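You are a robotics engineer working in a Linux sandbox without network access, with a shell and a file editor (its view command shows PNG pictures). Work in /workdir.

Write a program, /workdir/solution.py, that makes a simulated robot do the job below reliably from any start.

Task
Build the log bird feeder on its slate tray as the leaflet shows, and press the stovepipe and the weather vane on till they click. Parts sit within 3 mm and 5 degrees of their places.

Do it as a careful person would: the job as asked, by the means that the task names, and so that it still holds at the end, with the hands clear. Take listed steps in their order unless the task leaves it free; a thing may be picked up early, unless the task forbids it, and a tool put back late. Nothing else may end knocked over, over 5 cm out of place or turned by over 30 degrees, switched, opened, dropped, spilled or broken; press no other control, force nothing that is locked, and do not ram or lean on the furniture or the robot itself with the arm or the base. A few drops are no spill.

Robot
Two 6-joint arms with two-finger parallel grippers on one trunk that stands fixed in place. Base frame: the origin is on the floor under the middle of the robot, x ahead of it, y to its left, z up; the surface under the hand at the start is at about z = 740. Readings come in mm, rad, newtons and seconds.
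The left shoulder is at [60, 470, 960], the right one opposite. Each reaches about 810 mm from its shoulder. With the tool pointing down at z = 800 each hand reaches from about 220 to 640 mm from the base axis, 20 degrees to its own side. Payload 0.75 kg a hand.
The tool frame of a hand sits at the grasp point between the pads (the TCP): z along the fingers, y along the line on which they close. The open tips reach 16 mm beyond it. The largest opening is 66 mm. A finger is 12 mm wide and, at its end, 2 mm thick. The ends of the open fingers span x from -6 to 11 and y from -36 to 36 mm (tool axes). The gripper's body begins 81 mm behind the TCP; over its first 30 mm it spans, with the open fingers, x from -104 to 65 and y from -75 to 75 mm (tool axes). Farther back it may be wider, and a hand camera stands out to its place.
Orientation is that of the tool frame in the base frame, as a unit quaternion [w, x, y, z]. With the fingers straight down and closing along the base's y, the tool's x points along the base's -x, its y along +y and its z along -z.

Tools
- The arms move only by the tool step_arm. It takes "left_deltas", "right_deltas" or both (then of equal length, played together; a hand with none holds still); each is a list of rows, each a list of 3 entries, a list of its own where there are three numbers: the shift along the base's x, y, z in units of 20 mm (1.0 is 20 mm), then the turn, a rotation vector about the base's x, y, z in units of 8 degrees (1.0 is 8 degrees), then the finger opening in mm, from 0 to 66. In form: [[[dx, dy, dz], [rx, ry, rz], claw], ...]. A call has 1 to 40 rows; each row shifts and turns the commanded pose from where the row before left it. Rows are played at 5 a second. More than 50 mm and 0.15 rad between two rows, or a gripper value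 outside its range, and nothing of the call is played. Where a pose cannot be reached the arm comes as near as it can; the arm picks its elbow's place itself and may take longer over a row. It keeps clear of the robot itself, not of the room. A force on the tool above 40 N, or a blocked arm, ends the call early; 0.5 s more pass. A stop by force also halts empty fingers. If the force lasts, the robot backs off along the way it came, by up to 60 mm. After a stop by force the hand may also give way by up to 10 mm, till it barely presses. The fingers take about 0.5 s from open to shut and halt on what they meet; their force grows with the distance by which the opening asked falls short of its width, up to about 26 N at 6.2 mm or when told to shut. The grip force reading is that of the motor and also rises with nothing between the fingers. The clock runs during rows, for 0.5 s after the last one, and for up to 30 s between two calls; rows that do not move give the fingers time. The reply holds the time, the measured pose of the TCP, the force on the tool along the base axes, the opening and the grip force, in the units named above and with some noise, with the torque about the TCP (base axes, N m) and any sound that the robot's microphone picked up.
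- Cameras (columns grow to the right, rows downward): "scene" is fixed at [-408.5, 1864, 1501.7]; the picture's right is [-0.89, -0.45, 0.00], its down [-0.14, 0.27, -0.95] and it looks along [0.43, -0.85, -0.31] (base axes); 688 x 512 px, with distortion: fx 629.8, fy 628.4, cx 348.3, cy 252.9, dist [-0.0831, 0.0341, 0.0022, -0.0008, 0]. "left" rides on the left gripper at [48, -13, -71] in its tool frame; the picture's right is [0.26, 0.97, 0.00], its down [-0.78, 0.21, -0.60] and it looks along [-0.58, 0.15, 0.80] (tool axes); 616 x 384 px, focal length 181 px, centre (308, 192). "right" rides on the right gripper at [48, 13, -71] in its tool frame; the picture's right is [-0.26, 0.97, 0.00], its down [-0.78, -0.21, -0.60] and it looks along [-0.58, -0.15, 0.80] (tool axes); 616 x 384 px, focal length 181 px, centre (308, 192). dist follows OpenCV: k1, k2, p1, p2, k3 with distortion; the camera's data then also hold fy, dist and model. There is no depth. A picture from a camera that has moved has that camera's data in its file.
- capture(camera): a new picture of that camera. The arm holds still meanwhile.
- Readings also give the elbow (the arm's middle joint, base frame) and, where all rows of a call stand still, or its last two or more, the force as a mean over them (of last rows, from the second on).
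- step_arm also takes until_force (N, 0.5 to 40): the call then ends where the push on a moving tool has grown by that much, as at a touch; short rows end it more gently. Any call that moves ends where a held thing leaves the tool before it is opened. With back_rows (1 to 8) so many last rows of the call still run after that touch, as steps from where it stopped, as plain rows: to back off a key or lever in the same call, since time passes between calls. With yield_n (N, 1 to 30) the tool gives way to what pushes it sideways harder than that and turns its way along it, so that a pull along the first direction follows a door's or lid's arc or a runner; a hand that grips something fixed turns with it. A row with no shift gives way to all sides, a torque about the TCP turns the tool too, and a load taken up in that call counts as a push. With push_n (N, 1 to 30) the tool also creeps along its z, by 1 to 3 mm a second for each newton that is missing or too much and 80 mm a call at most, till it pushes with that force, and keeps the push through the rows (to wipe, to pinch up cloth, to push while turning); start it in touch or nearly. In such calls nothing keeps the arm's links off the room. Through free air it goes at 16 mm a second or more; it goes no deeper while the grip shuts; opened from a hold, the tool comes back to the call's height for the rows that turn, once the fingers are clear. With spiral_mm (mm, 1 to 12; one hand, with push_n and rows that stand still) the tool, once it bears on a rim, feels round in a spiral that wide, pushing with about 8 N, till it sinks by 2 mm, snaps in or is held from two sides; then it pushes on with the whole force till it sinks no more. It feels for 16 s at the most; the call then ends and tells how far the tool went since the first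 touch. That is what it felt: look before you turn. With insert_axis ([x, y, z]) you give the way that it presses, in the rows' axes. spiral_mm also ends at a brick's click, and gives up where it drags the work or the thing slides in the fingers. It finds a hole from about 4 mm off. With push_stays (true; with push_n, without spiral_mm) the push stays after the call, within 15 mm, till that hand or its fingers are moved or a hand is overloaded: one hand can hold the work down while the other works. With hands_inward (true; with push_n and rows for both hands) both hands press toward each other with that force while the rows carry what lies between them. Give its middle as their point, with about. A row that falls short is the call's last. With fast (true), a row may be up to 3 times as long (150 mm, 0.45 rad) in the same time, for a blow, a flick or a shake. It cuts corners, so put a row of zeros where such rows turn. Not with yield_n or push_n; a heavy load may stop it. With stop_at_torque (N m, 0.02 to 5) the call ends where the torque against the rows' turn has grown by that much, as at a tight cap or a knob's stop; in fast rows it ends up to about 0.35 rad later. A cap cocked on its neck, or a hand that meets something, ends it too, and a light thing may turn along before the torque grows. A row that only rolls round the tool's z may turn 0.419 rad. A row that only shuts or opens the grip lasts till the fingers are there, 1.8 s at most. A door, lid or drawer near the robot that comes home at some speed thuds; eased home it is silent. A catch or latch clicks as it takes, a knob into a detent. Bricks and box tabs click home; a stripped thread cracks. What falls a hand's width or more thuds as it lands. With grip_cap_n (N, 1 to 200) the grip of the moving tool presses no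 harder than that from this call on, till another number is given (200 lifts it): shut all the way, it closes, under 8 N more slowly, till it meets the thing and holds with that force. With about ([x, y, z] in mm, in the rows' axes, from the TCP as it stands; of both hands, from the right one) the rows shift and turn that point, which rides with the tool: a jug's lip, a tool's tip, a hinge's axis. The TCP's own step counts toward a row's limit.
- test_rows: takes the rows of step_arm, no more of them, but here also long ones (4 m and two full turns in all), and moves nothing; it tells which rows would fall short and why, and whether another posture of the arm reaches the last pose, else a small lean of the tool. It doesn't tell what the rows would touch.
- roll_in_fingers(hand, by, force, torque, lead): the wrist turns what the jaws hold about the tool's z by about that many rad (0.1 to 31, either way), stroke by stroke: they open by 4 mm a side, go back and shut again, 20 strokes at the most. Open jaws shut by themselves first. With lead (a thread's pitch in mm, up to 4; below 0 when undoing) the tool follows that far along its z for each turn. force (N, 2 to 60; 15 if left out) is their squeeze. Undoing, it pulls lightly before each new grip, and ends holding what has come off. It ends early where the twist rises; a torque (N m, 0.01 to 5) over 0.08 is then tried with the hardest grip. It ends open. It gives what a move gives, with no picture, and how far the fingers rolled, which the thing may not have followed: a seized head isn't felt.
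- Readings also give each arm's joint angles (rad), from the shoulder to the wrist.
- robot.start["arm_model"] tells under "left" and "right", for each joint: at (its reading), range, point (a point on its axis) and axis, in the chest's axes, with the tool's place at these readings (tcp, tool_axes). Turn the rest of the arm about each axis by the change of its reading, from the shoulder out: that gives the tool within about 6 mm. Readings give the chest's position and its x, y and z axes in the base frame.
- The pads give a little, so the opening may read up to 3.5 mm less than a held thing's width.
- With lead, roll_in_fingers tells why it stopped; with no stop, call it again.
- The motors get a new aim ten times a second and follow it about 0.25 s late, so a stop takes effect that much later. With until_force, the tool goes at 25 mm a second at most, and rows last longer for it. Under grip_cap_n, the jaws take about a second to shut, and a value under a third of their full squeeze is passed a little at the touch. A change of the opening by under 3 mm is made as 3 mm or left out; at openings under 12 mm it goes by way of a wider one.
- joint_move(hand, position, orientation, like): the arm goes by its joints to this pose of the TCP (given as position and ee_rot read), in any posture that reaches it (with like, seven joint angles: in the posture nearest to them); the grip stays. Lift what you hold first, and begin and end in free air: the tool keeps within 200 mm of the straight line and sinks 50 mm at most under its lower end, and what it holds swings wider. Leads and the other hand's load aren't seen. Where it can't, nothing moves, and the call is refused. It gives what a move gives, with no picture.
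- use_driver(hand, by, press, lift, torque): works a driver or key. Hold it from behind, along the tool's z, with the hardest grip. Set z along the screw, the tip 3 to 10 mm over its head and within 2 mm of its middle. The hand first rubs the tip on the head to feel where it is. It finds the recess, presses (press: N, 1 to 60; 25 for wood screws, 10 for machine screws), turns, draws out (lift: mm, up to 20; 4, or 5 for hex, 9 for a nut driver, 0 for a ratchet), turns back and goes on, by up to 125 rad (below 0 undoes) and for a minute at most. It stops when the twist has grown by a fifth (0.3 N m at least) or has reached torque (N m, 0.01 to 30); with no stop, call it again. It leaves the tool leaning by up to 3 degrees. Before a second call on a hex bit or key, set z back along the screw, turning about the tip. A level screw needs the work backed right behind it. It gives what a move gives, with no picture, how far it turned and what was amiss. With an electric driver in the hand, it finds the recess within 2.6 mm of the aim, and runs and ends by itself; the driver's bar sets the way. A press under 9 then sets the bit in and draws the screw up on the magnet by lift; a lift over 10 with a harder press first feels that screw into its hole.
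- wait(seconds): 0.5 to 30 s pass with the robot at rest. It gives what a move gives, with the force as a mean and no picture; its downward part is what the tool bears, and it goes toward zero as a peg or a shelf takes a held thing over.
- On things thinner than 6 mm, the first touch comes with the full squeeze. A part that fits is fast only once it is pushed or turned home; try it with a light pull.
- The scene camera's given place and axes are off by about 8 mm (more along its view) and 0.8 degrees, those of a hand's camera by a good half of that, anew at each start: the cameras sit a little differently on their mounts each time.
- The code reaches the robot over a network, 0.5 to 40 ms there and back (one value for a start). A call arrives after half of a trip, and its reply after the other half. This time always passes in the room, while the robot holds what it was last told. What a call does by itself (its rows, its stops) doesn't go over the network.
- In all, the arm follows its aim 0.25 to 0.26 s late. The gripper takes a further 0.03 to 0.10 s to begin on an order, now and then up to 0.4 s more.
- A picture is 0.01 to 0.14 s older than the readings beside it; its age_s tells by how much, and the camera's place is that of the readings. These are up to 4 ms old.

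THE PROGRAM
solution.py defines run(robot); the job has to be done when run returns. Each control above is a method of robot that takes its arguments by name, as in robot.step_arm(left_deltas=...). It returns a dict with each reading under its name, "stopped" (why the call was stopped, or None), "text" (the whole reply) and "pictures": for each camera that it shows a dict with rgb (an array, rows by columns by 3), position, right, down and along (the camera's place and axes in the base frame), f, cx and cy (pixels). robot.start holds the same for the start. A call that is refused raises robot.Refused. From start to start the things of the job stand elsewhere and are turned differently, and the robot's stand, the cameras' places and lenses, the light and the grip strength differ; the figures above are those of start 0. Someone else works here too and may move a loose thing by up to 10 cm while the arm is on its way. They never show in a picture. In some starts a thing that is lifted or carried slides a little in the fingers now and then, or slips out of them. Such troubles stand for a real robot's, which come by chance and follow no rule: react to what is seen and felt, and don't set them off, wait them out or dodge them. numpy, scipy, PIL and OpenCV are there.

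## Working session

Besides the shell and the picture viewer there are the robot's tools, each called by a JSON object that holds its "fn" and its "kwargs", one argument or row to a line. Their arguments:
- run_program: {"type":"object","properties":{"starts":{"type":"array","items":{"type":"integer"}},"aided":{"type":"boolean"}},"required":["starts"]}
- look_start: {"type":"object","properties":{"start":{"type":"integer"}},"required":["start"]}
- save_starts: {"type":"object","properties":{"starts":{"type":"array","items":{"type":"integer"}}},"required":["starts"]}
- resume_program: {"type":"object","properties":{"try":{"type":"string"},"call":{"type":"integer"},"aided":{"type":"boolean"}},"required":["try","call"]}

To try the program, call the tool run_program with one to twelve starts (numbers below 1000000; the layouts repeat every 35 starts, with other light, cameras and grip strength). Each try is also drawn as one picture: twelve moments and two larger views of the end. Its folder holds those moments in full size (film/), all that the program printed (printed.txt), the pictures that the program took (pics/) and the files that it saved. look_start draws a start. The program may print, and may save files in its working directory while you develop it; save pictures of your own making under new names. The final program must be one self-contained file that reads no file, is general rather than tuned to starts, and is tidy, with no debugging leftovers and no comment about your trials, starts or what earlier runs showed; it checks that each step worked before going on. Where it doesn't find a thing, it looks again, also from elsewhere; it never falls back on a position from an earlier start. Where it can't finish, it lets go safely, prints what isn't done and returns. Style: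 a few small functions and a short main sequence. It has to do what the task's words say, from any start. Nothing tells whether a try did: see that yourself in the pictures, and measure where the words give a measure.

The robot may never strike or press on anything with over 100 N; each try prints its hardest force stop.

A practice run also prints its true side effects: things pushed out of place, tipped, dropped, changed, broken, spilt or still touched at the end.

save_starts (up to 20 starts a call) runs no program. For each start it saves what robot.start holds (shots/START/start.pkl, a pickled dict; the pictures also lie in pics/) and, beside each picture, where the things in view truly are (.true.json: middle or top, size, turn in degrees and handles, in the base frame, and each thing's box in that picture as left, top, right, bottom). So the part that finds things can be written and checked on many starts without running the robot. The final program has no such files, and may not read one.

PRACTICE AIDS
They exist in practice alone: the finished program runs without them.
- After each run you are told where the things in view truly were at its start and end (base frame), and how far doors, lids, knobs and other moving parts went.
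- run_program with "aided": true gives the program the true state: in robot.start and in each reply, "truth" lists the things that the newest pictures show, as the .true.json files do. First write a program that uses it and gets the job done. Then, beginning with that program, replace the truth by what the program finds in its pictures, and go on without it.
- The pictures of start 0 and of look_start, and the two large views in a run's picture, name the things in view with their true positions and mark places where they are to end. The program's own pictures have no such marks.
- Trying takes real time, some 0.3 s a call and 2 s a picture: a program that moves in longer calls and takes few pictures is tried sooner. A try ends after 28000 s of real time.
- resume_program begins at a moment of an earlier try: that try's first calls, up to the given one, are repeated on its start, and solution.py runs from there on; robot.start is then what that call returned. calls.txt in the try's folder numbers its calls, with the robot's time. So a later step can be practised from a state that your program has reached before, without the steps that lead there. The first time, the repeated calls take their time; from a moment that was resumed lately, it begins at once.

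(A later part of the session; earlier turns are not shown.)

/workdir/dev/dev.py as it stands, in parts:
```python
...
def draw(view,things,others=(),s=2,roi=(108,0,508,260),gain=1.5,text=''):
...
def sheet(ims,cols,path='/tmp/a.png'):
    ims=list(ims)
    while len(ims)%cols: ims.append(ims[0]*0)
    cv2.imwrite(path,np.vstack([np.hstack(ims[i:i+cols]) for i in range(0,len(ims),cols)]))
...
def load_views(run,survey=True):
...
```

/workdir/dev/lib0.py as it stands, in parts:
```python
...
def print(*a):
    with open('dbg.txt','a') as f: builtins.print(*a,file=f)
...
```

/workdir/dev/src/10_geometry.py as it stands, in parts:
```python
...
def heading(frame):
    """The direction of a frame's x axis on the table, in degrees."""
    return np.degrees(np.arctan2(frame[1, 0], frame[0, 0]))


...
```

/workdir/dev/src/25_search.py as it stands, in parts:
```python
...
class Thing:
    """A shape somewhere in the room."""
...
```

```bash
cd /workdir; cat dev/src/20_vision.py dev/src/25_search.py
```

```text
# ---------------------------------------------------------------- seeing

class View:
    """One picture of a hand camera, with the camera's pose as far as it is known."""

    def __init__(self, picture, camera, white, hand=()):
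        self.rgb = cv2.GaussianBlur(picture['rgb'].astype(np.float32), (0, 0), 0.6)
        self.camera, self.white, self.hand = camera, white, hand
        self.focal, self.centre = picture['f'], np.array([picture['cx'], picture['cy']]) - 0.5

    def pixels(self, points):
        local = moved(inv(self.camera), points)
        return self.centre + self.focal * local[..., :2] / np.maximum(local[..., 2:], 1.0)

    def rays(self, pixels):
        flat = (pixels - self.centre) / self.focal
        return np.concatenate([flat, np.ones_like(flat[..., :1])], axis=-1) @ self.camera[:3, :3].T

    def on_level(self, pixels, height):
        rays, eye = self.rays(pixels), self.camera[:3, 3]
        return eye + rays * (height - eye[2]) / np.minimum(rays[..., 2:], -1e-3)

    def inside(self, pixels, margin=3):
        return np.all((pixels > margin) & (pixels < np.array(self.rgb.shape[1::-1]) - 1 - margin), axis=-1)

    def colours(self, pixels):
        return cv2.remap(self.rgb, pixels.astype(np.float32), None, cv2.INTER_CUBIC, borderMode=cv2.BORDER_REPLICATE)

    def likeness(self, colours, material):
        """From 0 to 1: how well colours suit a material, judged against the table's colour."""
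        red, green, blue = np.moveaxis(np.log((np.maximum(colours, 0) + 4) / (self.white + 4)), -1, 0)
        seen = np.stack([red - green, blue - green, green], axis=-1)
        beyond = np.maximum(PALETTE[material, :, 0] - seen, seen - PALETTE[material, :, 1]).clip(0)
        return np.exp(-0.5 * np.sum((beyond / (0.05, 0.05, 0.2)) ** 2, axis=-1))

    @cached_property
    def layers(self):
        """The likeness of every pixel to every material; -1 where the hand or the picture's rim is."""
        height, width = self.rgb.shape[:2]
        layers = np.stack([self.likeness(self.rgb, material) for material in MATERIAL.values()]).astype(np.float32)
        window = 2 * int(22 * self.focal / (self.camera[2, 3] - TABLE)) + 1
        around = cv2.medianBlur(self.rgb[..., 1].clip(0, 255).astype(np.uint8), window) + 4.0
        layers[MATERIAL['birch']] *= (np.log((self.rgb[..., 1] + 4) / around) / 0.08).clip(0, 1)
        coarse = np.stack(np.meshgrid(np.arange(2, width, 4), np.arange(2, height, 4)), axis=-1)
        hand = np.isfinite(self.cast(coarse.reshape(-1, 2), [])[0]).reshape(coarse.shape[:2]).astype(np.uint8)
        layers[:, cv2.resize(cv2.dilate(hand, np.ones((3, 3))), (width, height)) > 0] = -1
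        layers[:, [0, -1]] = layers[:, :, [0, -1]] = -1
        return layers.reshape(len(layers), -1)

    def cells(self, points):
        """Where points are seen, as indices into the layers."""
        height, width = self.rgb.shape[:2]
        x, y, z = (self.camera[:3, :3].T @ (points - self.camera[:3, 3]).reshape(-1, 3).T).astype(np.float32)
        scale = np.float32(self.focal) / np.maximum(z, 1)
        columns, rows = (x * scale + float(self.centre[0] + 0.5)).clip(0, width - 1), (y * scale + float(self.centre[1] + 0.5)).clip(0, height - 1)
        return (rows.astype(int) * width + columns.astype(int)).reshape(points.shape[:-1])

    def cast(self, pixels, things, hand=True):
        """For each pixel: the depth, material and index of the first of the things (or the hand) on its ray."""
        rays, eye = self.rays(pixels), self.camera[:3, 3]
        depth, material, which = np.full(len(rays), np.inf), np.zeros(len(rays), int), np.full(len(rays), -1)
        for index, (shape, frame) in enumerate([*things, *((s, self.camera @ f) for s, f in self.hand if hand)]):
            there, stuff = shape.hit((eye - frame[:3, 3]) @ frame[:3, :3], rays @ frame[:3, :3])
            nearer = there < depth
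            depth[nearer], material[nearer], which[nearer] = there[nearer], stuff[nearer], index
        return depth, material, which


def outline(view, shape, frame, spacing):
    """Points on the silhouettes of a shape's solids, with their outward normals in the picture and materials."""
    eye = moved(inv(frame), view.camera[:3, 3])
    ends = shape.corners[shape.ends]
    facing = np.einsum('ijk,ik->ij', shape.sides, eye - ends[:, 0]) > 0
    edges = np.flatnonzero(facing[:, 0] != facing[:, 1])
    length = norm(np.diff(view.pixels(moved(frame, ends[edges])), axis=1)[:, 0], axis=1)
    count = np.ceil(length.clip(0.1, 400) / spacing).astype(int)
    share = ((np.arange(count.sum()) - np.repeat(np.cumsum(count) - count, count) + 0.5) / np.repeat(count, count))[:, None]
    weight = np.repeat(np.minimum(length / count / spacing, 1), count)
    edges = np.repeat(edges, count)
    start, end, owner = ends[edges, 0], ends[edges, 1], shape.owners[edges]
    across = np.cross(start - eye, end - eye)
    across *= -np.sign(np.sum(across * (shape.middles[owner] - eye), axis=1, keepdims=True))
    normals = unit((across @ frame[:3, :3].T @ view.camera[:3, :3])[:, :2])
    return moved(frame, start + share * (end - start)), normals, shape.materials[owner], weight, shape.ends[edges], share


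def visible_edges(view, things, others, spacing):
    """The outline points of things at which the picture should show a change of material."""
    parts = [outline(view, shape, frame, spacing) for shape, frame in things]
    owner = np.repeat(np.arange(len(parts)), [len(part[0]) for part in parts])
    points, normals, inner, weight, ends, share = (np.concatenate(column) for column in zip(*parts))
    pixels, distance = view.pixels(points), moved(inv(view.camera), points)[:, 2]
    keep = view.inside(pixels) & (distance > 15)
    points, normals, inner, weight, owner, pixels, distance, ends, share = (
        array[keep] for array in (points, normals, inner, weight, owner, pixels, distance, ends, share))
    probes = np.concatenate([pixels + normals * step for step in (-1.0, 0.15, 2.0)])
    depth, material, which = (array.reshape(3, -1) for array in view.cast(probes, [*things, *others]))
    outer = material[2]
    keep = (which[0] == owner) & (material[0] == inner) & (depth[1] > distance - 0.8) & (material[1] == outer)
    keep &= (outer != inner) & (outer != MATERIAL['finger'])
    return points[keep], normals[keep], inner[keep], outer[keep], weight[keep], owner[keep], ends[keep], share[keep]


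def edge_strengths(view, pixels, normals, inner, outer, reach):
    """Along each normal: where the picture has edges, and how well each suits the two materials."""
    steps = np.arange(-reach - 2.0, reach + 2.1, 0.5)
    line = pixels[:, None] + normals[:, None] * steps[:, None]
    along = normals[:, None, ::-1] * (1, -1)
    colours = (view.colours(line + 0.7 * along) + view.colours(line - 0.7 * along)) / 2
    slope = norm(colours[:, 2:] - colours[:, :-2], axis=2)
    before, here, after = slope[:, 2:-4], slope[:, 3:-3], slope[:, 4:-2]
    peak = (here > before) & (here >= after)
    offsets = steps[4:-4] + np.where(peak, 0.25 * (after - before) / (2 * here - before - after + 1e-6), 0)
    within, without = colours[:, 1:-7], colours[:, 7:-1]
    suits = view.likeness(within, inner[:, None]) * (0.25 + 0.75 * view.likeness(without, outer[:, None]))
    contrast = (here / (norm(colours[:, 4:-4], axis=2) + 50)) ** 2
    return offsets, peak * suits * contrast / (contrast + 0.05 ** 2)


def align(view, things, others, pivot, spread, reaches=(8, 4, 2, 2), spacing=3.0):
    """Move things as one body till their outlines lie on the picture's edges.

    The motion is about the frame pivot; spread gives its expected size along and about that frame's axes
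    (mm, degrees). Returns the motion and the share of the outline that was found.
    """
    stiffness = np.diag(1 / np.concatenate([spread[:3], np.radians(spread[3:])]) ** 2)
    twist, motion, found = np.zeros(6), np.eye(4), 0.0
    for reach in reaches:
        points, normals, inner, outer, weight, *_ = visible_edges(
            view, [(shape, motion @ frame) for shape, frame in things], others, spacing * (1 + (reach > 4)))
        if len(points) < 8:
            return motion, 0.0
        pixels, local = view.pixels(points), moved(inv(motion @ pivot), points)
        offsets, strength = edge_strengths(view, pixels, normals, inner, outer, reach)
        rows = np.arange(len(points))
        for width in np.geomspace(reach, max(reach / 5, 0.7), 6):
            seen = moved(inv(view.camera) @ motion @ pivot, local)
            error = offsets - np.sum((view.pixels(moved(motion @ pivot, local)) - pixels) * normals, axis=1)[:, None]
            trust = strength / (1 + (error / width) ** 2) ** 2
            best = trust.argmax(axis=1)
            error, trust = error[rows, best], trust[rows, best] * weight
            pull = np.column_stack([normals, -np.sum(normals * seen[:, :2], axis=1) / seen[:, 2]])
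            pull = pull * view.focal / seen[:, 2:] @ view.camera[:3, :3].T @ pivot[:3, :3]
            jacobian = np.hstack([pull, np.cross(local @ turn(twist[3:]).T, pull)])
            weighted = jacobian.T * trust / width ** 2
            twist += np.linalg.solve(weighted @ jacobian + stiffness, weighted @ error - stiffness @ twist)
            motion = pivot @ pose(twist[:3], turn(twist[3:])) @ inv(pivot)
        found = np.sum(weight * (strength[rows, best] > 0.12) * (abs(error) < 1.2)) / weight.sum()
    return motion, found
# ---------------------------------------------------------------- searching

class Thing:
    """A shape somewhere in the room."""

    def __init__(self, name, frame):
        self.name, self.shape, self.frame = name, SHAPES[name], frame

    def __iter__(self):
        return iter((self.shape, self.frame))

    @property
    def heart(self):
        return moved(self.frame, self.shape.middles[0])

    def holds(self, points, margin):
        local = moved(inv(self.frame), points)
        return np.all((local > self.shape.low - margin) & (local < self.shape.high + margin), axis=-1)


def resting(name, way=0):
    """The pose of a part that lies on the table in one of its ways, with its first solid over the origin."""
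    shape, rotation = SHAPES[name], RESTS[name][way]
    x, y, _ = rotation @ shape.middles[0]
    return pose((-x, -y, TABLE - (shape.corners @ rotation[2]).min()), rotation)


def from_above(thing, xs, ys):
    """The heights and materials of a thing over a grid."""
    eye = np.array([xs.mean() + 0.01, ys.mean() + 0.02, 20000])
    rays = np.stack(np.meshgrid(xs, ys, [TABLE], indexing='ij'), axis=-1).reshape(-1, 3) - eye
    depth, material = thing.shape.hit(moved(inv(thing.frame), eye), rays @ thing.frame[:3, :3])
    return (eye[2] + (TABLE - eye[2]) * depth.clip(0, 1)).reshape(len(xs), -1), material.reshape(len(xs), -1)


@cache
def pattern(name, way):
    """Points with their materials and weights: on a resting part as seen from above, and on a ring around it."""
    thing = Thing(name, resting(name, way))
    xs, ys = (np.arange(c.min() - 14, c.max() + 14) for c in moved(thing.frame, thing.shape.corners).T[:2])
    height, material = from_above(thing, xs, ys)
    covered = material != MATERIAL['table']
    away, nearest = distance_transform_edt(~covered, return_indices=True)
    height, material = height[tuple(nearest)], material[tuple(nearest)]
    main = np.isin(material, np.flatnonzero(np.bincount(material[covered]) > 0.035 * covered.sum()))
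    groups = []
    for mask, count in ((distance_transform_edt(covered) > 2.5, 60), ((away > 7) & (away < 11), 40)):
        i, j = np.random.default_rng(0).permutation(np.argwhere(mask & main))[:count].T
        weights = np.bincount(material[i, j])[material[i, j]] ** -0.5
        groups.append((np.column_stack([xs[i], ys[j], height[i, j]]), material[i, j], weights / weights.sum()))
    return groups


def guesses(view, name, way, others, centre, reach):
    """Likely places of a part in a picture near a centre, as (score, thing), each also turned end for end."""
    model = Thing(name, resting(name, way))
    span, eye = np.arange(-reach, reach + 1, 7 if name in ('tray', 'roof') else 3.5), view.camera[:3, 3]
    seeds = np.stack(np.meshgrid(centre[0] + span, centre[1] + span, model.heart[2:]), axis=-1).reshape(-1, 3)
    seeds = seeds[(seeds[:, 0] > 190) & (view.layers[model.shape.materials[0], view.cells(seeds)] > 0.4)]
    seeds = seeds[view.cast(view.pixels(seeds), others)[0] > (seeds - eye) @ view.camera[:3, 2] - 5]
    if len(seeds) < 3:
        return []
    yaws, scores = np.arange(0, 180 if name in REVERSIBLE else 360, 10), []
    (core, stuff, weights), (ring, rim, shares) = pattern(name, way)
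    for yaw in yaws:
        inside, around = (view.cells(seeds[:, None] * (1, 1, 0) + points @ spin(Z, yaw).T) for points in (core, ring))
        inside, alike, bare = view.layers[stuff, inside], view.layers[rim, around], view.layers[MATERIAL['table'], around]
        scores.append(inside.clip(0) @ weights / np.maximum((inside >= 0) @ weights, 0.8)
                      - (alike + 0.3 * (1 - bare)) * (alike >= 0) @ shares / np.maximum((alike >= 0) @ shares, 0.3))
    scores, result = np.array(scores), []

    def best_of(table):
        turned, seed = np.unravel_index(table.argmax(), table.shape)
        result.append((table.max(), Thing(name, pose(seeds[seed] * (1, 1, 0), spin(Z, yaws[turned])) @ model.frame)))
        return yaws[turned], result[-1][1].holds(seeds, 8)
    while scores.max() > 0.3 and len(result) < 12:
        yaw, covered = best_of(scores)
        if name not in REVERSIBLE:
            best_of(scores * covered * (abs((yaws - yaw) % 360 - 180) < 35)[:, None])
        scores[:, covered] = 0
    return result


def agreement(view, thing, others):
    """How well the pixels that a thing should cover suit it, and which share of it is in sight."""
    corners = view.pixels(moved(thing.frame, thing.shape.corners)).clip(-300, 900)
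    pixels = corners.min(axis=0) + np.ptp(corners, axis=0) * np.random.default_rng(0).random((900, 2))
    pixels = pixels[view.cast(pixels, [thing], hand=False)[1] != MATERIAL['table']]
    shown = pixels[view.inside(pixels)]
    _, material, which = view.cast(shown, [thing, *others])
    suits = view.layers[material, (shown + 0.5).astype(int) @ (1, view.rgb.shape[1])]
    suits, material = suits[(which == 0) & (suits >= 0)], material[(which == 0) & (suits >= 0)]
    if len(suits) < 5:
        return 0.0, 0.0
    means = np.bincount(material, suits)[material] / np.bincount(material)[material]
    return np.exp(np.log(0.05 + 0.95 * means).mean()), len(suits) / len(pixels)


def bareness(view, thing, others):
    """How much of the table is seen along the worse of a thing's two long sides, unless known things hide it."""
    shares = []
    for y in (thing.shape.low[1] - 12, thing.shape.high[1] + 12):
        points = moved(thing.frame, np.linspace((thing.shape.low[0], y, 0), (thing.shape.high[0], y, 0), 12))
        bare = view.layers[MATERIAL['table'], view.cells(points)]
        shares.append(np.mean(np.where((bare < 0) | (view.cast(view.pixels(points), others)[2] >= 0), 1, bare)))
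    return min(shares)


def find(views, name, others, count=1, centre=None, reach=300):
    """The best fits of a part in pictures, as (quality, thing)."""
    leads = [(score, thing, view) for view in views for way in range(len(RESTS[name]))
             for score, thing in guesses(view, name, way, others, view.camera[:3, 3] if centre is None else centre, reach)]
    fits = []
    for _, thing, view in sorted(leads, key=lambda lead: -lead[0]):
        tries = sum(norm(thing.heart - other.heart) < 30 for _, other in fits)
        if len(fits) > 4 * count + 14 or tries > (2 if count > 1 else 5) or any(other.holds(thing.heart, 6) for other in others):
            continue
        motion, found = align(view, [thing], others, pose(thing.heart), (5, 5, 2, 0.5, 0.5, 8), (8, 4, 2, 2))
        thing.frame = motion @ thing.frame
        witnesses = [view] + sorted(views, key=lambda other: norm(other.camera[:3, 3] - thing.heart))[:4] * (len(views) > 1)
        suits, shares = np.transpose([agreement(other, thing, others) for other in witnesses])
        if name == 'perch':
            found *= min(1, 0.25 + 1.25 * bareness(view, thing, others))
        fits.append((found * np.average(suits, weights=shares ** 2 + 1e-6) * (0.7 + 0.3 * shares[0]), thing))
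    result = []
    for quality, thing in sorted(fits, key=lambda fit: -fit[0]):
        if quality > MINQ and not any(other.holds(thing.heart, 6) for other in [*others, *(taken for _, taken in result)]):
            result.append((quality, thing))
    return result[:count]
MINQ = 0.35
```

```bash
cd /workdir; cat dev/src/30_arm.py dev/src/40_setup.py; cat dev/dev.py 2>/dev/null || cat dev.py; cat solution.py
```

```text
# ---------------------------------------------------------------- the arms

SIGN = {'left': 1, 'right': -1}
UPPER_ARM, FOREARM, HAND, CRANK = 305.84, 300.0, 199.72, 0.19607
FINGER = [(16, -0.8, 9.2, 0.1, 1.6), (-20, -13.5, 16.5, 3.4, 17), (-43, -21, 25.5, 5.3, 29),
          (-53, -23, 29, 6, 30), (-65, -23, 27, 6, 30), (-81, -23, 21, 6, 25)]


def finger_solids(gap, first, last):
    """Both fingers between two of their sections, each given as z and its ranges in x and y."""
    points = np.vstack([box((x0, x1), (y0, y1), (z,)) for z, x0, x1, y0, y1 in FINGER[first:last + 1]])
    return [('finger', (points + (0, gap / 2, 0)) * (1, side, 1)) for side in (1, -1)]


def nominal_mount(side):
    k = -SIGN[side]
    axes = [[-0.2562 * k, 0.9666, 0], [-0.776, -0.2055 * k, -0.5964], [-0.5765, -0.153 * k, 0.8027]]
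    return pose((48.1, 12.8 * k, -71), Rotation.from_matrix(np.transpose(axes)).as_matrix())


def camera_pose(picture):
    axes = np.transpose([picture['right'], picture['down'], picture['along']])
    return pose(picture['position'], Rotation.from_matrix(axes).as_matrix())


def shoulder(side):
    return np.array([60.0, 470 * SIGN[side], 960])


def forward(side, q):
    upper = turn(Z * q[0]) @ turn(Y * (q[1] + CRANK))
    fore = turn(Z * q[0]) @ turn(Y * (q[1] + q[2]))
    hand = fore @ turn(Z * q[3]) @ turn(Y * q[4]) @ turn(Z * q[5])
    return pose(shoulder(side) + UPPER_ARM * upper[:, 2] + FOREARM * fore[:, 2] + HAND * hand[:, 2], hand)


def inverse(side, tools):
    """The joint angles for one or many tool poses; the arm is stretched where they are too far."""
    x, y, z = np.moveaxis(tools[..., :3, 3] - HAND * tools[..., :3, 2] - shoulder(side), -1, 0)
    bend = np.arccos(((x * x + y * y + z * z - UPPER_ARM ** 2 - FOREARM ** 2) / (2 * UPPER_ARM * FOREARM)).clip(-1, 1))
    waist = np.arctan2(y, x)
    lift = np.arctan2(np.hypot(x, y), z) - np.arctan2(FOREARM * np.sin(bend), UPPER_ARM + FOREARM * np.cos(bend))
    fore = Rotation.from_euler('ZY', np.stack([waist, lift + bend], axis=-1).reshape(-1, 2)).as_matrix()
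    wrist = fore.reshape(*waist.shape, 3, 3).swapaxes(-1, -2) @ tools[..., :3, :3]
    return np.stack([waist, lift - CRANK, bend + CRANK, np.arctan2(wrist[..., 1, 2], wrist[..., 0, 2]),
                     np.arccos(wrist[..., 2, 2].clip(-1, 1)), np.arctan2(wrist[..., 2, 1], -wrist[..., 2, 0])], axis=-1)


def friction(q):
    """How far each joint sags from its command, and the half width of its dead band."""
    load = 7.2 * np.sin(q[1] + CRANK) + 4.0 * np.sin(q[1] + q[2])
    return np.array([0, 3.2 * load, 5, 0, 1, 0]) / 1000, np.array([3, 10 + 1.5 * load, 5.5, 2.5, 3, 3.5]) / 1000


class Setback(Exception):
    """A step went wrong; the job goes on from what is seen next."""


class Failure(Exception):
    """The job cannot go on."""


class Arm:
    """One arm with its camera. Its poses are true ones: those of the readings plus the joints' offsets."""

    def __init__(self, robot, side):
        self.robot, self.side = robot, side
        self.offsets, self.mount, self.opening, self.white = np.zeros(6), nominal_mount(side), 66.0, None
        self.note(robot.start)
        self.aim, self.slack, self.astray = self.read, np.zeros(6), True

    def note(self, reply):
        self.reply, self.gap = reply, reply[self.side + '_finger_gap']
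        rotation = Rotation.from_quat(np.roll(reply[self.side + '_ee_rot'], -1)).as_matrix()
        self.read = inverse(self.side, pose(reply[self.side + '_position'], rotation))

    @property
    def tool(self):
        return forward(self.side, self.read + self.offsets)

    def joints(self, tools):
        """The readings at which the tool truly has these poses."""
        return inverse(self.side, tools) - self.offsets

    def reaches(self, tools):
        q = self.joints(tools)
        return np.all((q > (-1.7, -0.9, 0.55, -2.9, 0.3, -2.9)) & (q < (1.7, 1.2, 2.6, 2.9, 2.1, 2.9)), axis=-1)

    def viewpoint(self, target, distance, roll=0, lean=0, swerve=0):
        """A tool pose from which the camera sees a point, leaning outward no more than the reach needs."""
        bearing = np.degrees(np.arctan2(*(target - shoulder(self.side))[1::-1])) + swerve
        for lean in range(lean, 65, 4):
            rotation = spin(Z, bearing) @ spin(Y, -lean) @ DOWNWARD @ spin(Z, roll)
            tool = pose(target - rotation @ (self.mount[:3, 3] + distance * np.array([-0.2, 0, 0.98])), rotation)
            if self.reaches(tool):
                return tool
        return None

    def play(self, aims, opening=None, rests=1, **options):
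        """Send joint aims as rows."""
        self.opening = self.opening if opening is None else opening
        aims = [self.aim, *aims]
        aims += aims[-1:] * rests
        rows = []
        for start, end in zip(aims, aims[1:]):
            first, last = forward(self.side, start), forward(self.side, end)
            count = int(max(norm(last[:3, 3] - first[:3, 3]) / 40, norm(turn_vector(last[:3, :3] @ first[:3, :3].T)) / 0.13)) + 1
            poses = [forward(self.side, q) for q in np.linspace(start, end, count + 1)]
            rows += [[((b[:3, 3] - a[:3, 3]) / 20).tolist(), (np.degrees(turn_vector(b[:3, :3] @ a[:3, :3].T)) / 8).tolist(),
                      float(self.opening)] for a, b in zip(poses, poses[1:])]
        for first in range(0, len(rows), 40):
            self.note(self.robot.step_arm(**{self.side + '_deltas': rows[first:first + 40]}, **options))
            if self.reply['stopped'] or any('out of reach' in key for key in self.reply):
                self.aim, self.astray = self.read - friction(self.read)[0], True
                raise Setback(self.reply['stopped'] or 'a pose was out of reach')
        self.aim = aims[-1]

    def follow(self, path, **options):
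        """Take the joints along a path of readings, leading each by its sag and its dead band."""
        aims, last = [], self.read.copy()
        for q in path:
            moving = abs(q - last) > 0.0015
            self.slack[moving], last[moving] = np.sign(q - last)[moving], q[moving]
            sag, band = friction(q)
            aims.append(q - sag + self.slack * band)
        self.play(aims, **options)

    def resync(self):
        """Make the robot's commanded pose known again; for use in free air."""
        self.aim, self.astray = self.read - friction(self.read)[0], False
        tool = forward(self.side, self.aim)
        self.note(self.robot.joint_move(hand=self.side, position=tool[:3, 3].tolist(),
                                        orientation=np.roll(Rotation.from_matrix(tool[:3, :3]).as_quat(), 1).tolist()))

    def swing(self, goal, **options):
        """Move nearly straight in joint space, without dipping under the lower end."""
        if self.astray:
            self.resync()
        start, end = self.read, self.joints(goal)
        count = int(max(norm(goal[:3, 3] - self.tool[:3, 3]) / 30, abs(end - start).max() / 0.13)) + 2
        tools = np.array([forward(self.side, q + self.offsets) for q in np.linspace(start, end, count)])
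        tools[:, 2, 3] = np.maximum(tools[:, 2, 3], np.linspace(tools[0, 2, 3], goal[2, 3], count))
        self.follow(self.joints(tools[1:]), **options)

    def glide(self, *goals, step=12, **options):
        """Move the tool in straight lines, by about step millimetres a row."""
        poses = [self.tool]
        for goal in goals:
            poses += list(between(poses[-1], goal, step))
        self.follow(self.joints(np.array(poses[1:])), **options)

    def grip(self, opening, **options):
        self.play([], opening, rests=4, **options)

    def look(self):
        self.picture = picture = self.robot.capture(camera=self.side)['pictures'][self.side]
        self.read = inverse(self.side, camera_pose(picture) @ inv(nominal_mount(self.side)))
        fingers = Shape(finger_solids(self.gap, 0, 1) + finger_solids(self.gap, 1, 5))
        return View(picture, self.tool @ self.mount, self.white, [(fingers, inv(self.mount))])

    def park(self):
        self.swing(pose((300, 440 * SIGN[self.side], 1020), DOWNWARD), opening=66)

    def find_mount(self, picture):
        """Find where the camera sits on the hand from the outline of the fingertips."""
        tips, roots = ([(Shape(finger_solids(self.gap, *span)), np.eye(4))] for span in ((0, 1), (1, 5)))
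        best = 0.0
        for along in (0, -10, 10, 20):
            camera = nominal_mount(self.side) @ pose((0, 0, along))
            motion, found = align(View(picture, camera, self.white), tips, roots, camera,
                                  (5, 5, 10, 0.15, 0.15, 0.3), (30, 16, 8, 4, 2), spacing=2)
            if found > best:
                best, self.mount = found, inv(motion) @ camera
        return best > 0.6
# ---------------------------------------------------------------- getting to know the arms

def table_colour(picture):
    """The colour that the table has in this camera's pictures."""
    view = View(picture, camera_pose(picture), None)
    pixels = np.stack(np.meshgrid(np.arange(0, 616, 3), np.arange(0, 135, 3)), axis=-1)
    x, y, _ = np.moveaxis(view.on_level(pixels, TABLE), -1, 0)
    colours = view.colours(pixels)[(x > 290) & (x < 600) & (abs(y) < 450)]
    warmth = np.log(colours[:, 0] + 4) - np.log(colours[:, 2] + 4)
    return np.median(colours[(abs(warmth - 0.28) < 0.2) & (colours[:, 1] > np.percentile(colours[:, 1], 40))], axis=0)


def spot_tray(view, expected):
    """The tray's frame in the picture of a camera whose pose is only roughly known, or None."""
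    def starts():
        yield from expected
        for _, frame in guesses(view, 'tray', resting('tray'), reach=450)[:2]:
            for share in (0, 0.1, -0.1):
                yield from (shifted(frame, share * (view.camera - frame)[:3, 3]) @ pose(rotation=spin(Z, a)) for a in (0, 180))
    best, result = 0.6, None
    for frame in starts():
        for reaches in ((20, 12, 8), (8, 4, 2, 2)):
            motion, found = align(view, [(SHAPES['tray'], frame)], [], frame, (10, 10, 25, 3, 3, 5), reaches)
            frame = motion @ frame
        if found > best:
            best, result = found, frame
        if best > 0.72:
            break
    dbg('tray', round(best, 2))
    return result


def fit_arms(sightings, mounts, tray):
    """Set the joints' offsets and the cameras' turn so that all sightings of the tray agree; gives its frame."""
    tips = pose((4, 0, 16))

    def apply(x):
        for (arm, mount), angles in zip(mounts.items(), np.radians(x[3:]).reshape(-1, 9)):
            arm.offsets, arm.mount = angles[:6], tips @ pose(rotation=turn(angles[6:])) @ inv(tips) @ mount
        return pose((x[0], x[1], resting('tray')[2, 3]), spin(Z, x[2]))

    def errors(x):
        frame = apply(x)
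        return np.concatenate([x[3:] / np.tile([2] * 6 + [0.45] * 3, len(mounts))] + [
            misfit(forward(arm.side, read + arm.offsets) @ arm.mount @ seen, frame) / (1, 1, 1.5, 0.4, 0.4, 0.3)
            for arm, read, seen in sightings])
    start = np.concatenate([tray[:2, 3], [heading(tray)], np.zeros(9 * len(mounts))])
    x = least_squares(errors, least_squares(errors, start).x, loss='soft_l1', f_scale=2).x
    dbg(x, errors(x)[9 * len(mounts):].reshape(-1, 6)[-1], errors(x)[9 * len(mounts):].reshape(-1, 6).std(0))
    return apply(x)


def calibrate(arms):
    """Show the tray to both hands from several sides; gives its frame."""
    sightings, mounts, tray = [], {arm: arm.mount for arm in arms}, None
    for arm in arms:
        rough = [(np.array([460, y * SIGN[arm.side], TABLE]), 360, roll) for roll in (0, 70) for y in (30, 200, -140)]
        close = [(270, 0, 0, 0), (250, 100, 25, -25), (290, -100, 0, 0), (250, -50, 35, 25), (300, 150, 10, 0), (240, 45, 0, 20)]
        while close:
            known = any(other is arm for other, _, _ in sightings)
            if not known and not rough:
                raise Failure('the tray was not found')
            goal = arm.viewpoint(tray[:3, 3], *close.pop(0)) if known else arm.viewpoint(*rough.pop(0))
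            if goal is not None:
                arm.swing(goal, rests=2)
                view = arm.look()
                seen = spot_tray(view, [] if tray is None else [tray])
                LOG.append(dict(side=arm.side, read=arm.read, gap=arm.gap, pic=arm.picture))
                if seen is not None:
                    sightings.append((arm, arm.read, inv(view.camera) @ seen))
                    tray = fit_arms(sightings, mounts, seen if tray is None else tray)
        arm.park()
    return tray
import pickle,sys,glob,time,builtins,os
for _f in sorted(glob.glob('/workdir/dev/src/*.py')): exec(compile(open(_f).read(),_f,'exec'))
np.set_printoptions(precision=2,suppress=True,linewidth=220)
LOG=[]
def dbg(*a):
    with open('dbg.txt','a') as f: builtins.print(*a,file=f)
def draw(view,things,others=(),s=2,roi=(108,0,508,260),gain=1.5,text=''):
    im=cv2.resize(np.clip(view.rgb[...,::-1]*gain,0,255).astype(np.uint8),None,fx=s,fy=s,interpolation=cv2.INTER_CUBIC)
    if things:
      points,normals,inner,outer,weight,*_=visible_edges(view,things,others,3.0)
      px=view.pixels(points)
      if len(px):
        off,st=edge_strengths(view,px,normals,inner,outer,2)
        good=((st>0.12)&(abs(off)<1.2)).any(1)
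        for p,g in zip(px,good): cv2.circle(im,tuple(((p+.5)*s*16-8).astype(int)),14,(0,255,0) if g else (255,0,255),-1,cv2.LINE_AA,4)
    im=np.ascontiguousarray(im[int(roi[1]*s):int(roi[3]*s),int(roi[0]*s):int(roi[2]*s)][::-1,::-1]);cv2.putText(im,text,(5,18),0,.55,(0,255,255),1,cv2.LINE_AA);return im
def sheet(ims,cols,path='/tmp/a.png'):
    ims=list(ims)
    while len(ims)%cols: ims.append(ims[0]*0)
    cv2.imwrite(path,np.vstack([np.hstack(ims[i:i+cols]) for i in range(0,len(ims),cols)]))
def white_of(p):
    v=View(p,camera_pose(p),None);px=np.stack(np.meshgrid(np.arange(0,616,3),np.arange(0,135,3)),-1)
    P=v.on_level(px,740);m=(P[...,0]>290)&(P[...,0]<600)&(abs(P[...,1])<450)
    c=v.colours(px)[m];ch=np.log(c[:,0]+4)-np.log(c[:,2]+4)
    k=(abs(ch-0.28)<0.2)&(c[:,1]>np.percentile(c[:,1],40))
    return np.median(c[k],0)
def diff(a,b):
    "a relative to b, world axes"
    return np.r_[a[:3,3]-b[:3,3],np.degrees(turn_vector(a[:3,:3]@b[:3,:3].T))]
def rel(a,b):
    d=inv(b)@a;return np.r_[d[:3,3],np.degrees(turn_vector(d[:3,:3]))]
def truth_things(T):
    return [(t['name'].replace('birch ',''),pose(t['centre'][:2]+[746 if 'perch' in t['name'] else 752],spin(Z,t['yaw']))) for t in T if 'roof' not in t['name']]
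def all_truth(s):
    import json;T={}
    for f in glob.glob(f'/workdir/shots/{s%35}/pics/*.true.json'):
        for t in json.load(open(f))['things']: T[t['name'],tuple(t['centre'])]=t
    return truth_things(T.values())
def load_views(run,survey=True):
    D=pickle.load(open(f'/workdir/runs/{run}/log.pkl','rb'));V=[]
    for l in D['log']:
        if survey is not None and bool(l.get('survey'))!=survey: continue
        off,mount,white=D['arms'][l['side']]
        fingers=Shape(finger_solids(l['gap'],0,1)+finger_solids(l['gap'],1,5))
        V.append(View(l['pic'],forward(l['side'],l['read']+off)@mount,white,[(fingers,inv(mount))]))
    return V,D['tray']
import sys; sys.path.insert(0,'/workdir/dev')
from dev import *
def run(robot):
    arms=[Arm(robot,s) for s in SIGN]
    for A in arms:
        p=robot.start['pictures'][A.side];A.white=table_colour(p);dbg(A.find_mount(p))
    arms[1].park();t=time.process_time()
    try:
        tray=calibrate(arms);dbg(tray[:3,3],heading(tray),time.process_time()-t)
        for A in arms:
            k=SIGN[A.side]
            for x,y,roll in [(-150,350,0),(-170,90,0),(30,380,-40),(170,380,0),(130,140,0),(40,240,60)]:
                g=A.viewpoint(tray[:3,3]+[x,k*y,-14],270,roll*k)
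                if g is None: dbg('no view',x,y);continue
                A.swing(g,rests=2);A.look();LOG.append(dict(side=A.side,read=A.read,gap=A.gap,pic=A.picture,survey=1));dbg(x,y,g[:3,3],np.degrees(A.read))
            A.park()
    finally:
        pickle.dump(dict(log=LOG,arms={A.side:(A.offsets,A.mount,A.white) for A in arms},tray=locals().get('tray')),open('log.pkl','wb'))
```

```bash
cd /workdir; cat dev/t_find.py; ls runs; ls start0/pics; ls pics | head
```

```text
import sys; sys.path.insert(0,'/workdir/dev')
from dev import *
import dev; dev.MINQ=0.15
for run in sys.argv[1:]:
    V,tray=load_views(run);known=[Thing('tray',tray)];s=int(run.split('start')[1]);T=all_truth(s);t0=time.time();out=[]
    for name,n in KIT.items():
        R=find(V,name,known,n+1 if n>1 else 1);known+=[t for q,t in R[:n]]
        for k,(q,t) in enumerate(R):
            d=min([norm(G[:2,3]-t.frame[:2,3]) for nn,G in T if nn==name]+[99])
            out.append((name[:5]+':' if k==0 else '| ' if k==n else '')+f"{q*100:.0f}"+(f"<{d:.0f}>" if d<20 else f"@{t.heart[0]:.0f},{t.heart[1]:.0f}"))
    print(run,round(time.time()-t0),' '.join(out))
    pickle.dump([(t.name,t.frame) for t in known],open(f'/workdir/dev/layout{s%35}.pkl','wb'))
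002_start1
004_start0
005_start0
006_start15
008_start190
009_start190
010_start0
010_start37
010_start52
011_start0
011_start37
011_start52
012_start0
013_start0
014_start0
015_start0
016_start0
016_start15
017_start10
017_start13
017_start16
017_start2
017_start21
017_start3
017_start30
017_start7
000_left.json
000_left.png
000_right.json
000_right.png
000_scene.json
000_scene.png
```

View /workdir/start0/pics/000_scene.png

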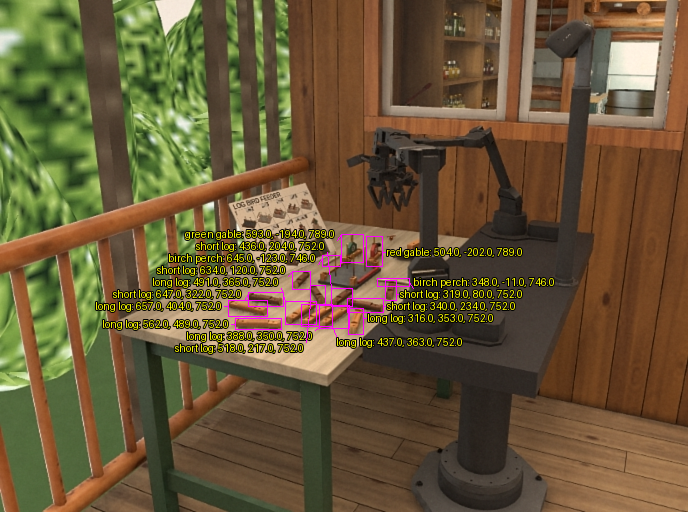

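```bash
cd /workdir; cat > /tmp/s.py <<'E'
import sys; sys.path.insert(0,'/workdir/dev')
from dev import *
V,tray=load_views('016_start0')
L=[Thing(n,f) for n,f in pickle.load(open('dev/layout0.pkl','rb'))]
ims=[draw(v,[],s=1,roi=(0,0,616,384),gain=1.3) for v in V[6:12]]
sheet(ims,2)
for t in L: print(t.name,t.frame[:3,3].round(),round(heading(t.frame)))
E
python /tmp/s.py
```

```text
tray [502.  -1. 754.] 0
leaflet [ 688. -136.  740.] -9
roof [ 365. -313.  806.] -100
red gable [ 501. -202.  752.] 96
green gable [ 591. -195.  751.] 88
long log [490. 363. 750.] 88
long log [315. 351. 751.] 108
long log [656. 401. 752.] -3
long log [436. 361. 750.] 85
long log [562. 487. 752.] 21
long log [387. 348. 752.] 86
short log [434. 202. 750.] 90
short log [632. 118. 752.] 101
short log [516. 215. 750.] 133
short log [646. 320. 750.] 1
short log [339. 232. 752.] 178
short log [317.  77. 751.] 107
perch [ 678. -551.  746.] 89
perch [ 642. -124.  746.] 88
pipe [ 240. -263.  749.] -89
vane [ 546. -479.  748.] -162
```

View /tmp/a.png

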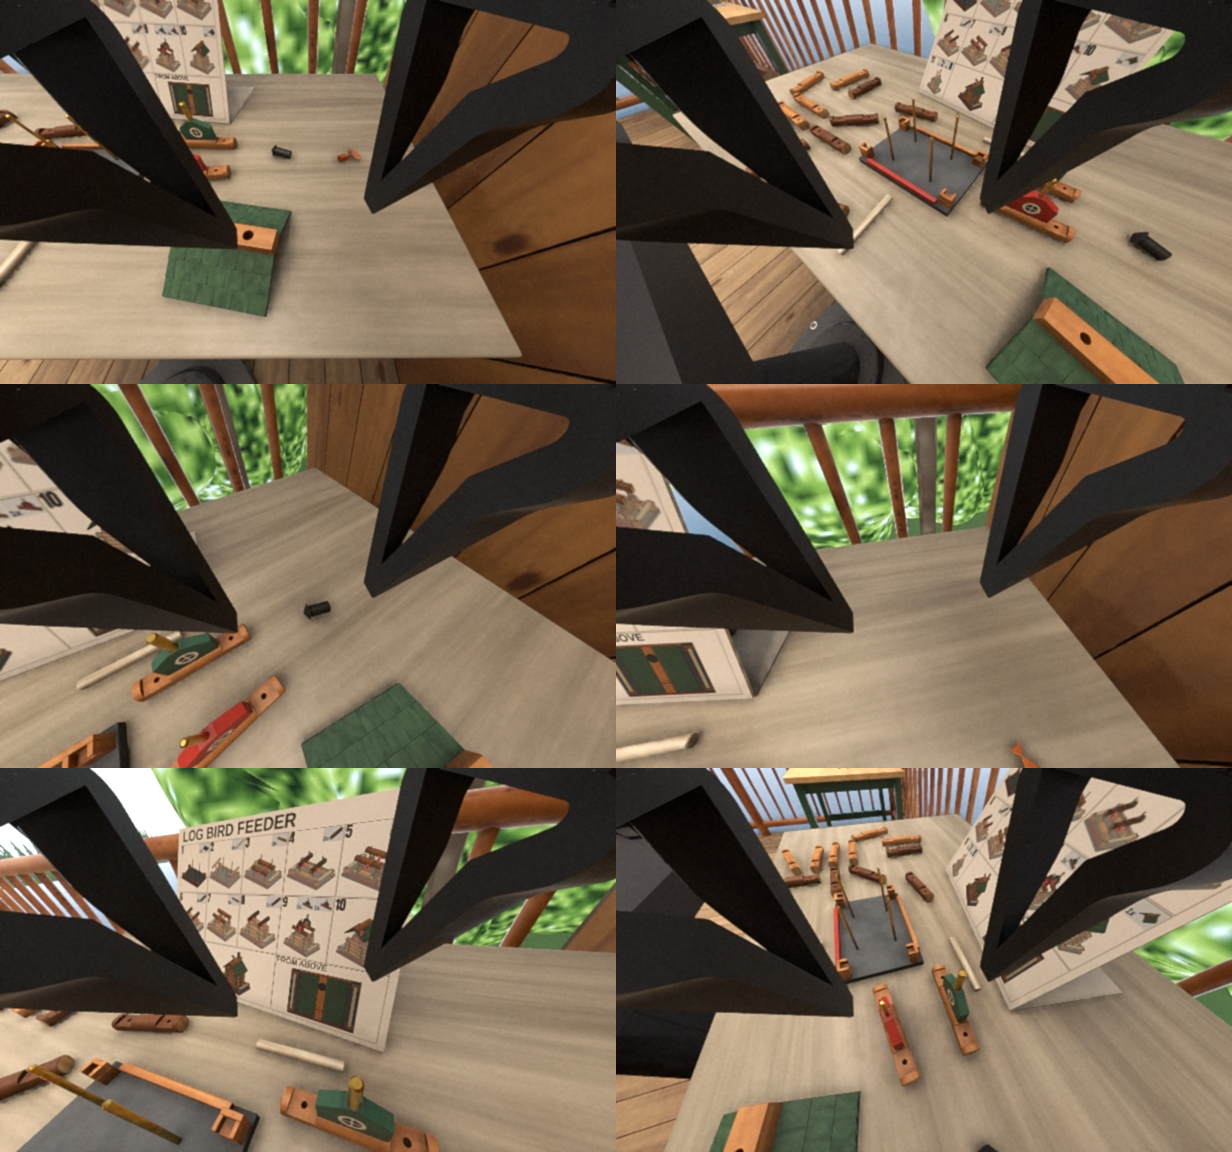

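```bash
cd /workdir; ls runs/015_start0 runs/014_start0; cat runs/015_start0/solution.py 2>/dev/null | head -90; head -30 runs/015_start0/calls.txt | cut -c1-200
```

```text
runs/014_start0:
calls.txt
film
film.png
log.pkl
pics
printed.txt
solution.py

runs/015_start0:
a.png
calls.txt
dbg.txt
film
film.png
pics
printed.txt
solution.py
import sys; sys.path.insert(0,'/workdir/dev')
from dev import *
def grasp(s,pitch,roll,flip=0,depth=7):
    R=spin(Z,flip)@spin(X,roll)@spin(Y,pitch)@DOWNWARD
    return pose(np.array([s,0,0])+spin(Z,flip)@spin(X,roll)@(-Z*depth)-R@[4,0,16],R)
def run(robot):
    A=Arm(robot,'left');A.white=white_of(robot.start['pictures']['left']);dbg(A.find_mount(robot.start['pictures']['left']));A.reset()
    A.offsets=np.radians([-0.28,0.36,-0.49,1.38,0.56,-1.6]);ims=[]
    T=all_truth(0);things=[(SHAPES[n],f) for n,f in T];TR=pose([505,0,754]);tray=(SHAPES['tray'],TR)
    i=[k for k,(n,f) in enumerate(T) if abs(f[0,3]-319)<2 and abs(f[1,3]-80)<2][0];sh,F=things.pop(i)
    if F[1,0]<0: F=F@pose(rotation=spin(Z,180))
    def go(kind,*g,**kw):
        st=getattr(A,kind)(*g,**kw)
        if st: dbg('stopped',st)
    G=grasp(0,35,0,depth=8);go('swing',shifted(F@G@pose((0,0,-50)),(0,0,15)),opening=40,rests=2)
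    v=A.look();m,f=align(v,[(sh,F)],things,F,(5,5,2,.5,.5,3),(12,8,4,2,2));F=m@F
    go('glide',F@G,rests=2);A.grip(0);H=inv(G);go('glide',shifted(A.tool,(0,0,140)))
    P=TR@pose([0,45,93.3+6],spin(Z,180));dbg(np.degrees(A.joints(P@G)))
    go('swing',shifted(P,(0,0,25))@G,rests=2)
    def holes(): return moved(inv(P)@A.tool@H,np.array([[35,0,0],[-35,0,0]]))-[[35,0,0],[-35,0,0]]
    def see(wide=False,pic=False):
        nonlocal H
        v=A.look();W=A.tool@H;m,f=align(v,[(sh,W)],things+[tray],W,(3,3,3,4,4,3),(8,4,2,2) if wide else (4,2,2));H=inv(A.tool)@m@W
        m2,f2=align(v,[tray],things+[(sh,m@W)],A.tool,(3,3,3,.5,.5,.5),(12,8,4,2,2) if wide else (4,2,2));A.correction=inv(m2)@A.correction;v.camera=A.tool@A.mount
        dbg('      see',round(f,2),round(f2,2),'holes',holes().ravel(),'H',rel(H,inv(G)),'corr',diff(A.tool,m2@A.tool)[:3])
        if pic: ims.append(draw(v,[(sh,A.tool@H),tray],things,s=1.25))
    see(True,True)
    for method in 'BA':
      for n,off in enumerate([(0,0),(2,0),(0,2),(-3,0),(0,-3),(2.5,2.5)]):
        dbg('trial',method,off)
        go('glide',P@pose((*off,5))@inv(H),step=6,rests=2);see()
        if method=='A':
            down=-(forward('left',A.read)[:3,:3]@A.tool[:3,:3].T)[:,2]
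            r=robot.step_arm(left_deltas=[[[0,0,0],[0,0,0],0]]*3,push_n=6,spiral_mm=5,insert_axis=down.tolist());A.note(r);dbg(r['text'] if n<1 else [k for k in r if not k.startswith(('left','right','chest'))],r['stopped'],r['time']);see(True,n<2)
            A.aim=A.read-friction(A.read)[0]+A.slack*friction(A.read)[1]
        else:
            lead=np.array([*off,-7.])
            for k in range(14):
                go('glide',P@pose(lead)@inv(H),step=3) if k==0 else A.follow([A.joints(P@pose(lead)@inv(H))])
                h=holes();dbg('     ',k,lead,h.ravel(),A.reply['left_force'])
                if h[:,2].max()<-4.5: break
                lead[:2]-=0.8*h[:,:2].mean(0);lead[2]=max(lead[2]-1.5,-12)
            see(pic=n<2)
        go('glide',P@pose((0,0,25))@inv(H),step=8,rests=2)
        if method=='A': A.reset()
        see(True)
    sheet(ims,3,'a.png')
1 0.8 s joint_move
2 6.5 s step_arm
3 6.6 s capture
4 8.7 s step_arm
5 10.2 s step_arm
6 13.4 s step_arm
7 21.9 s step_arm
8 28.0 s step_arm
9 28.1 s capture
10 29.9 s step_arm
11 29.9 s capture
12 31.7 s step_arm
13 31.7 s capture
14 33.7 s step_arm
15 33.7 s capture
16 35.5 s step_arm
17 35.5 s capture
18 37.1 s step_arm
19 38.1 s step_arm
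20 38.1 s capture
21 40.3 s step_arm
22 40.3 s capture
23 42.1 s step_arm
24 42.1 s capture
25 43.9 s step_arm
26 43.9 s capture
27 45.9 s step_arm
28 46.0 s capture
29 47.8 s step_arm
30 47.8 s capture
```

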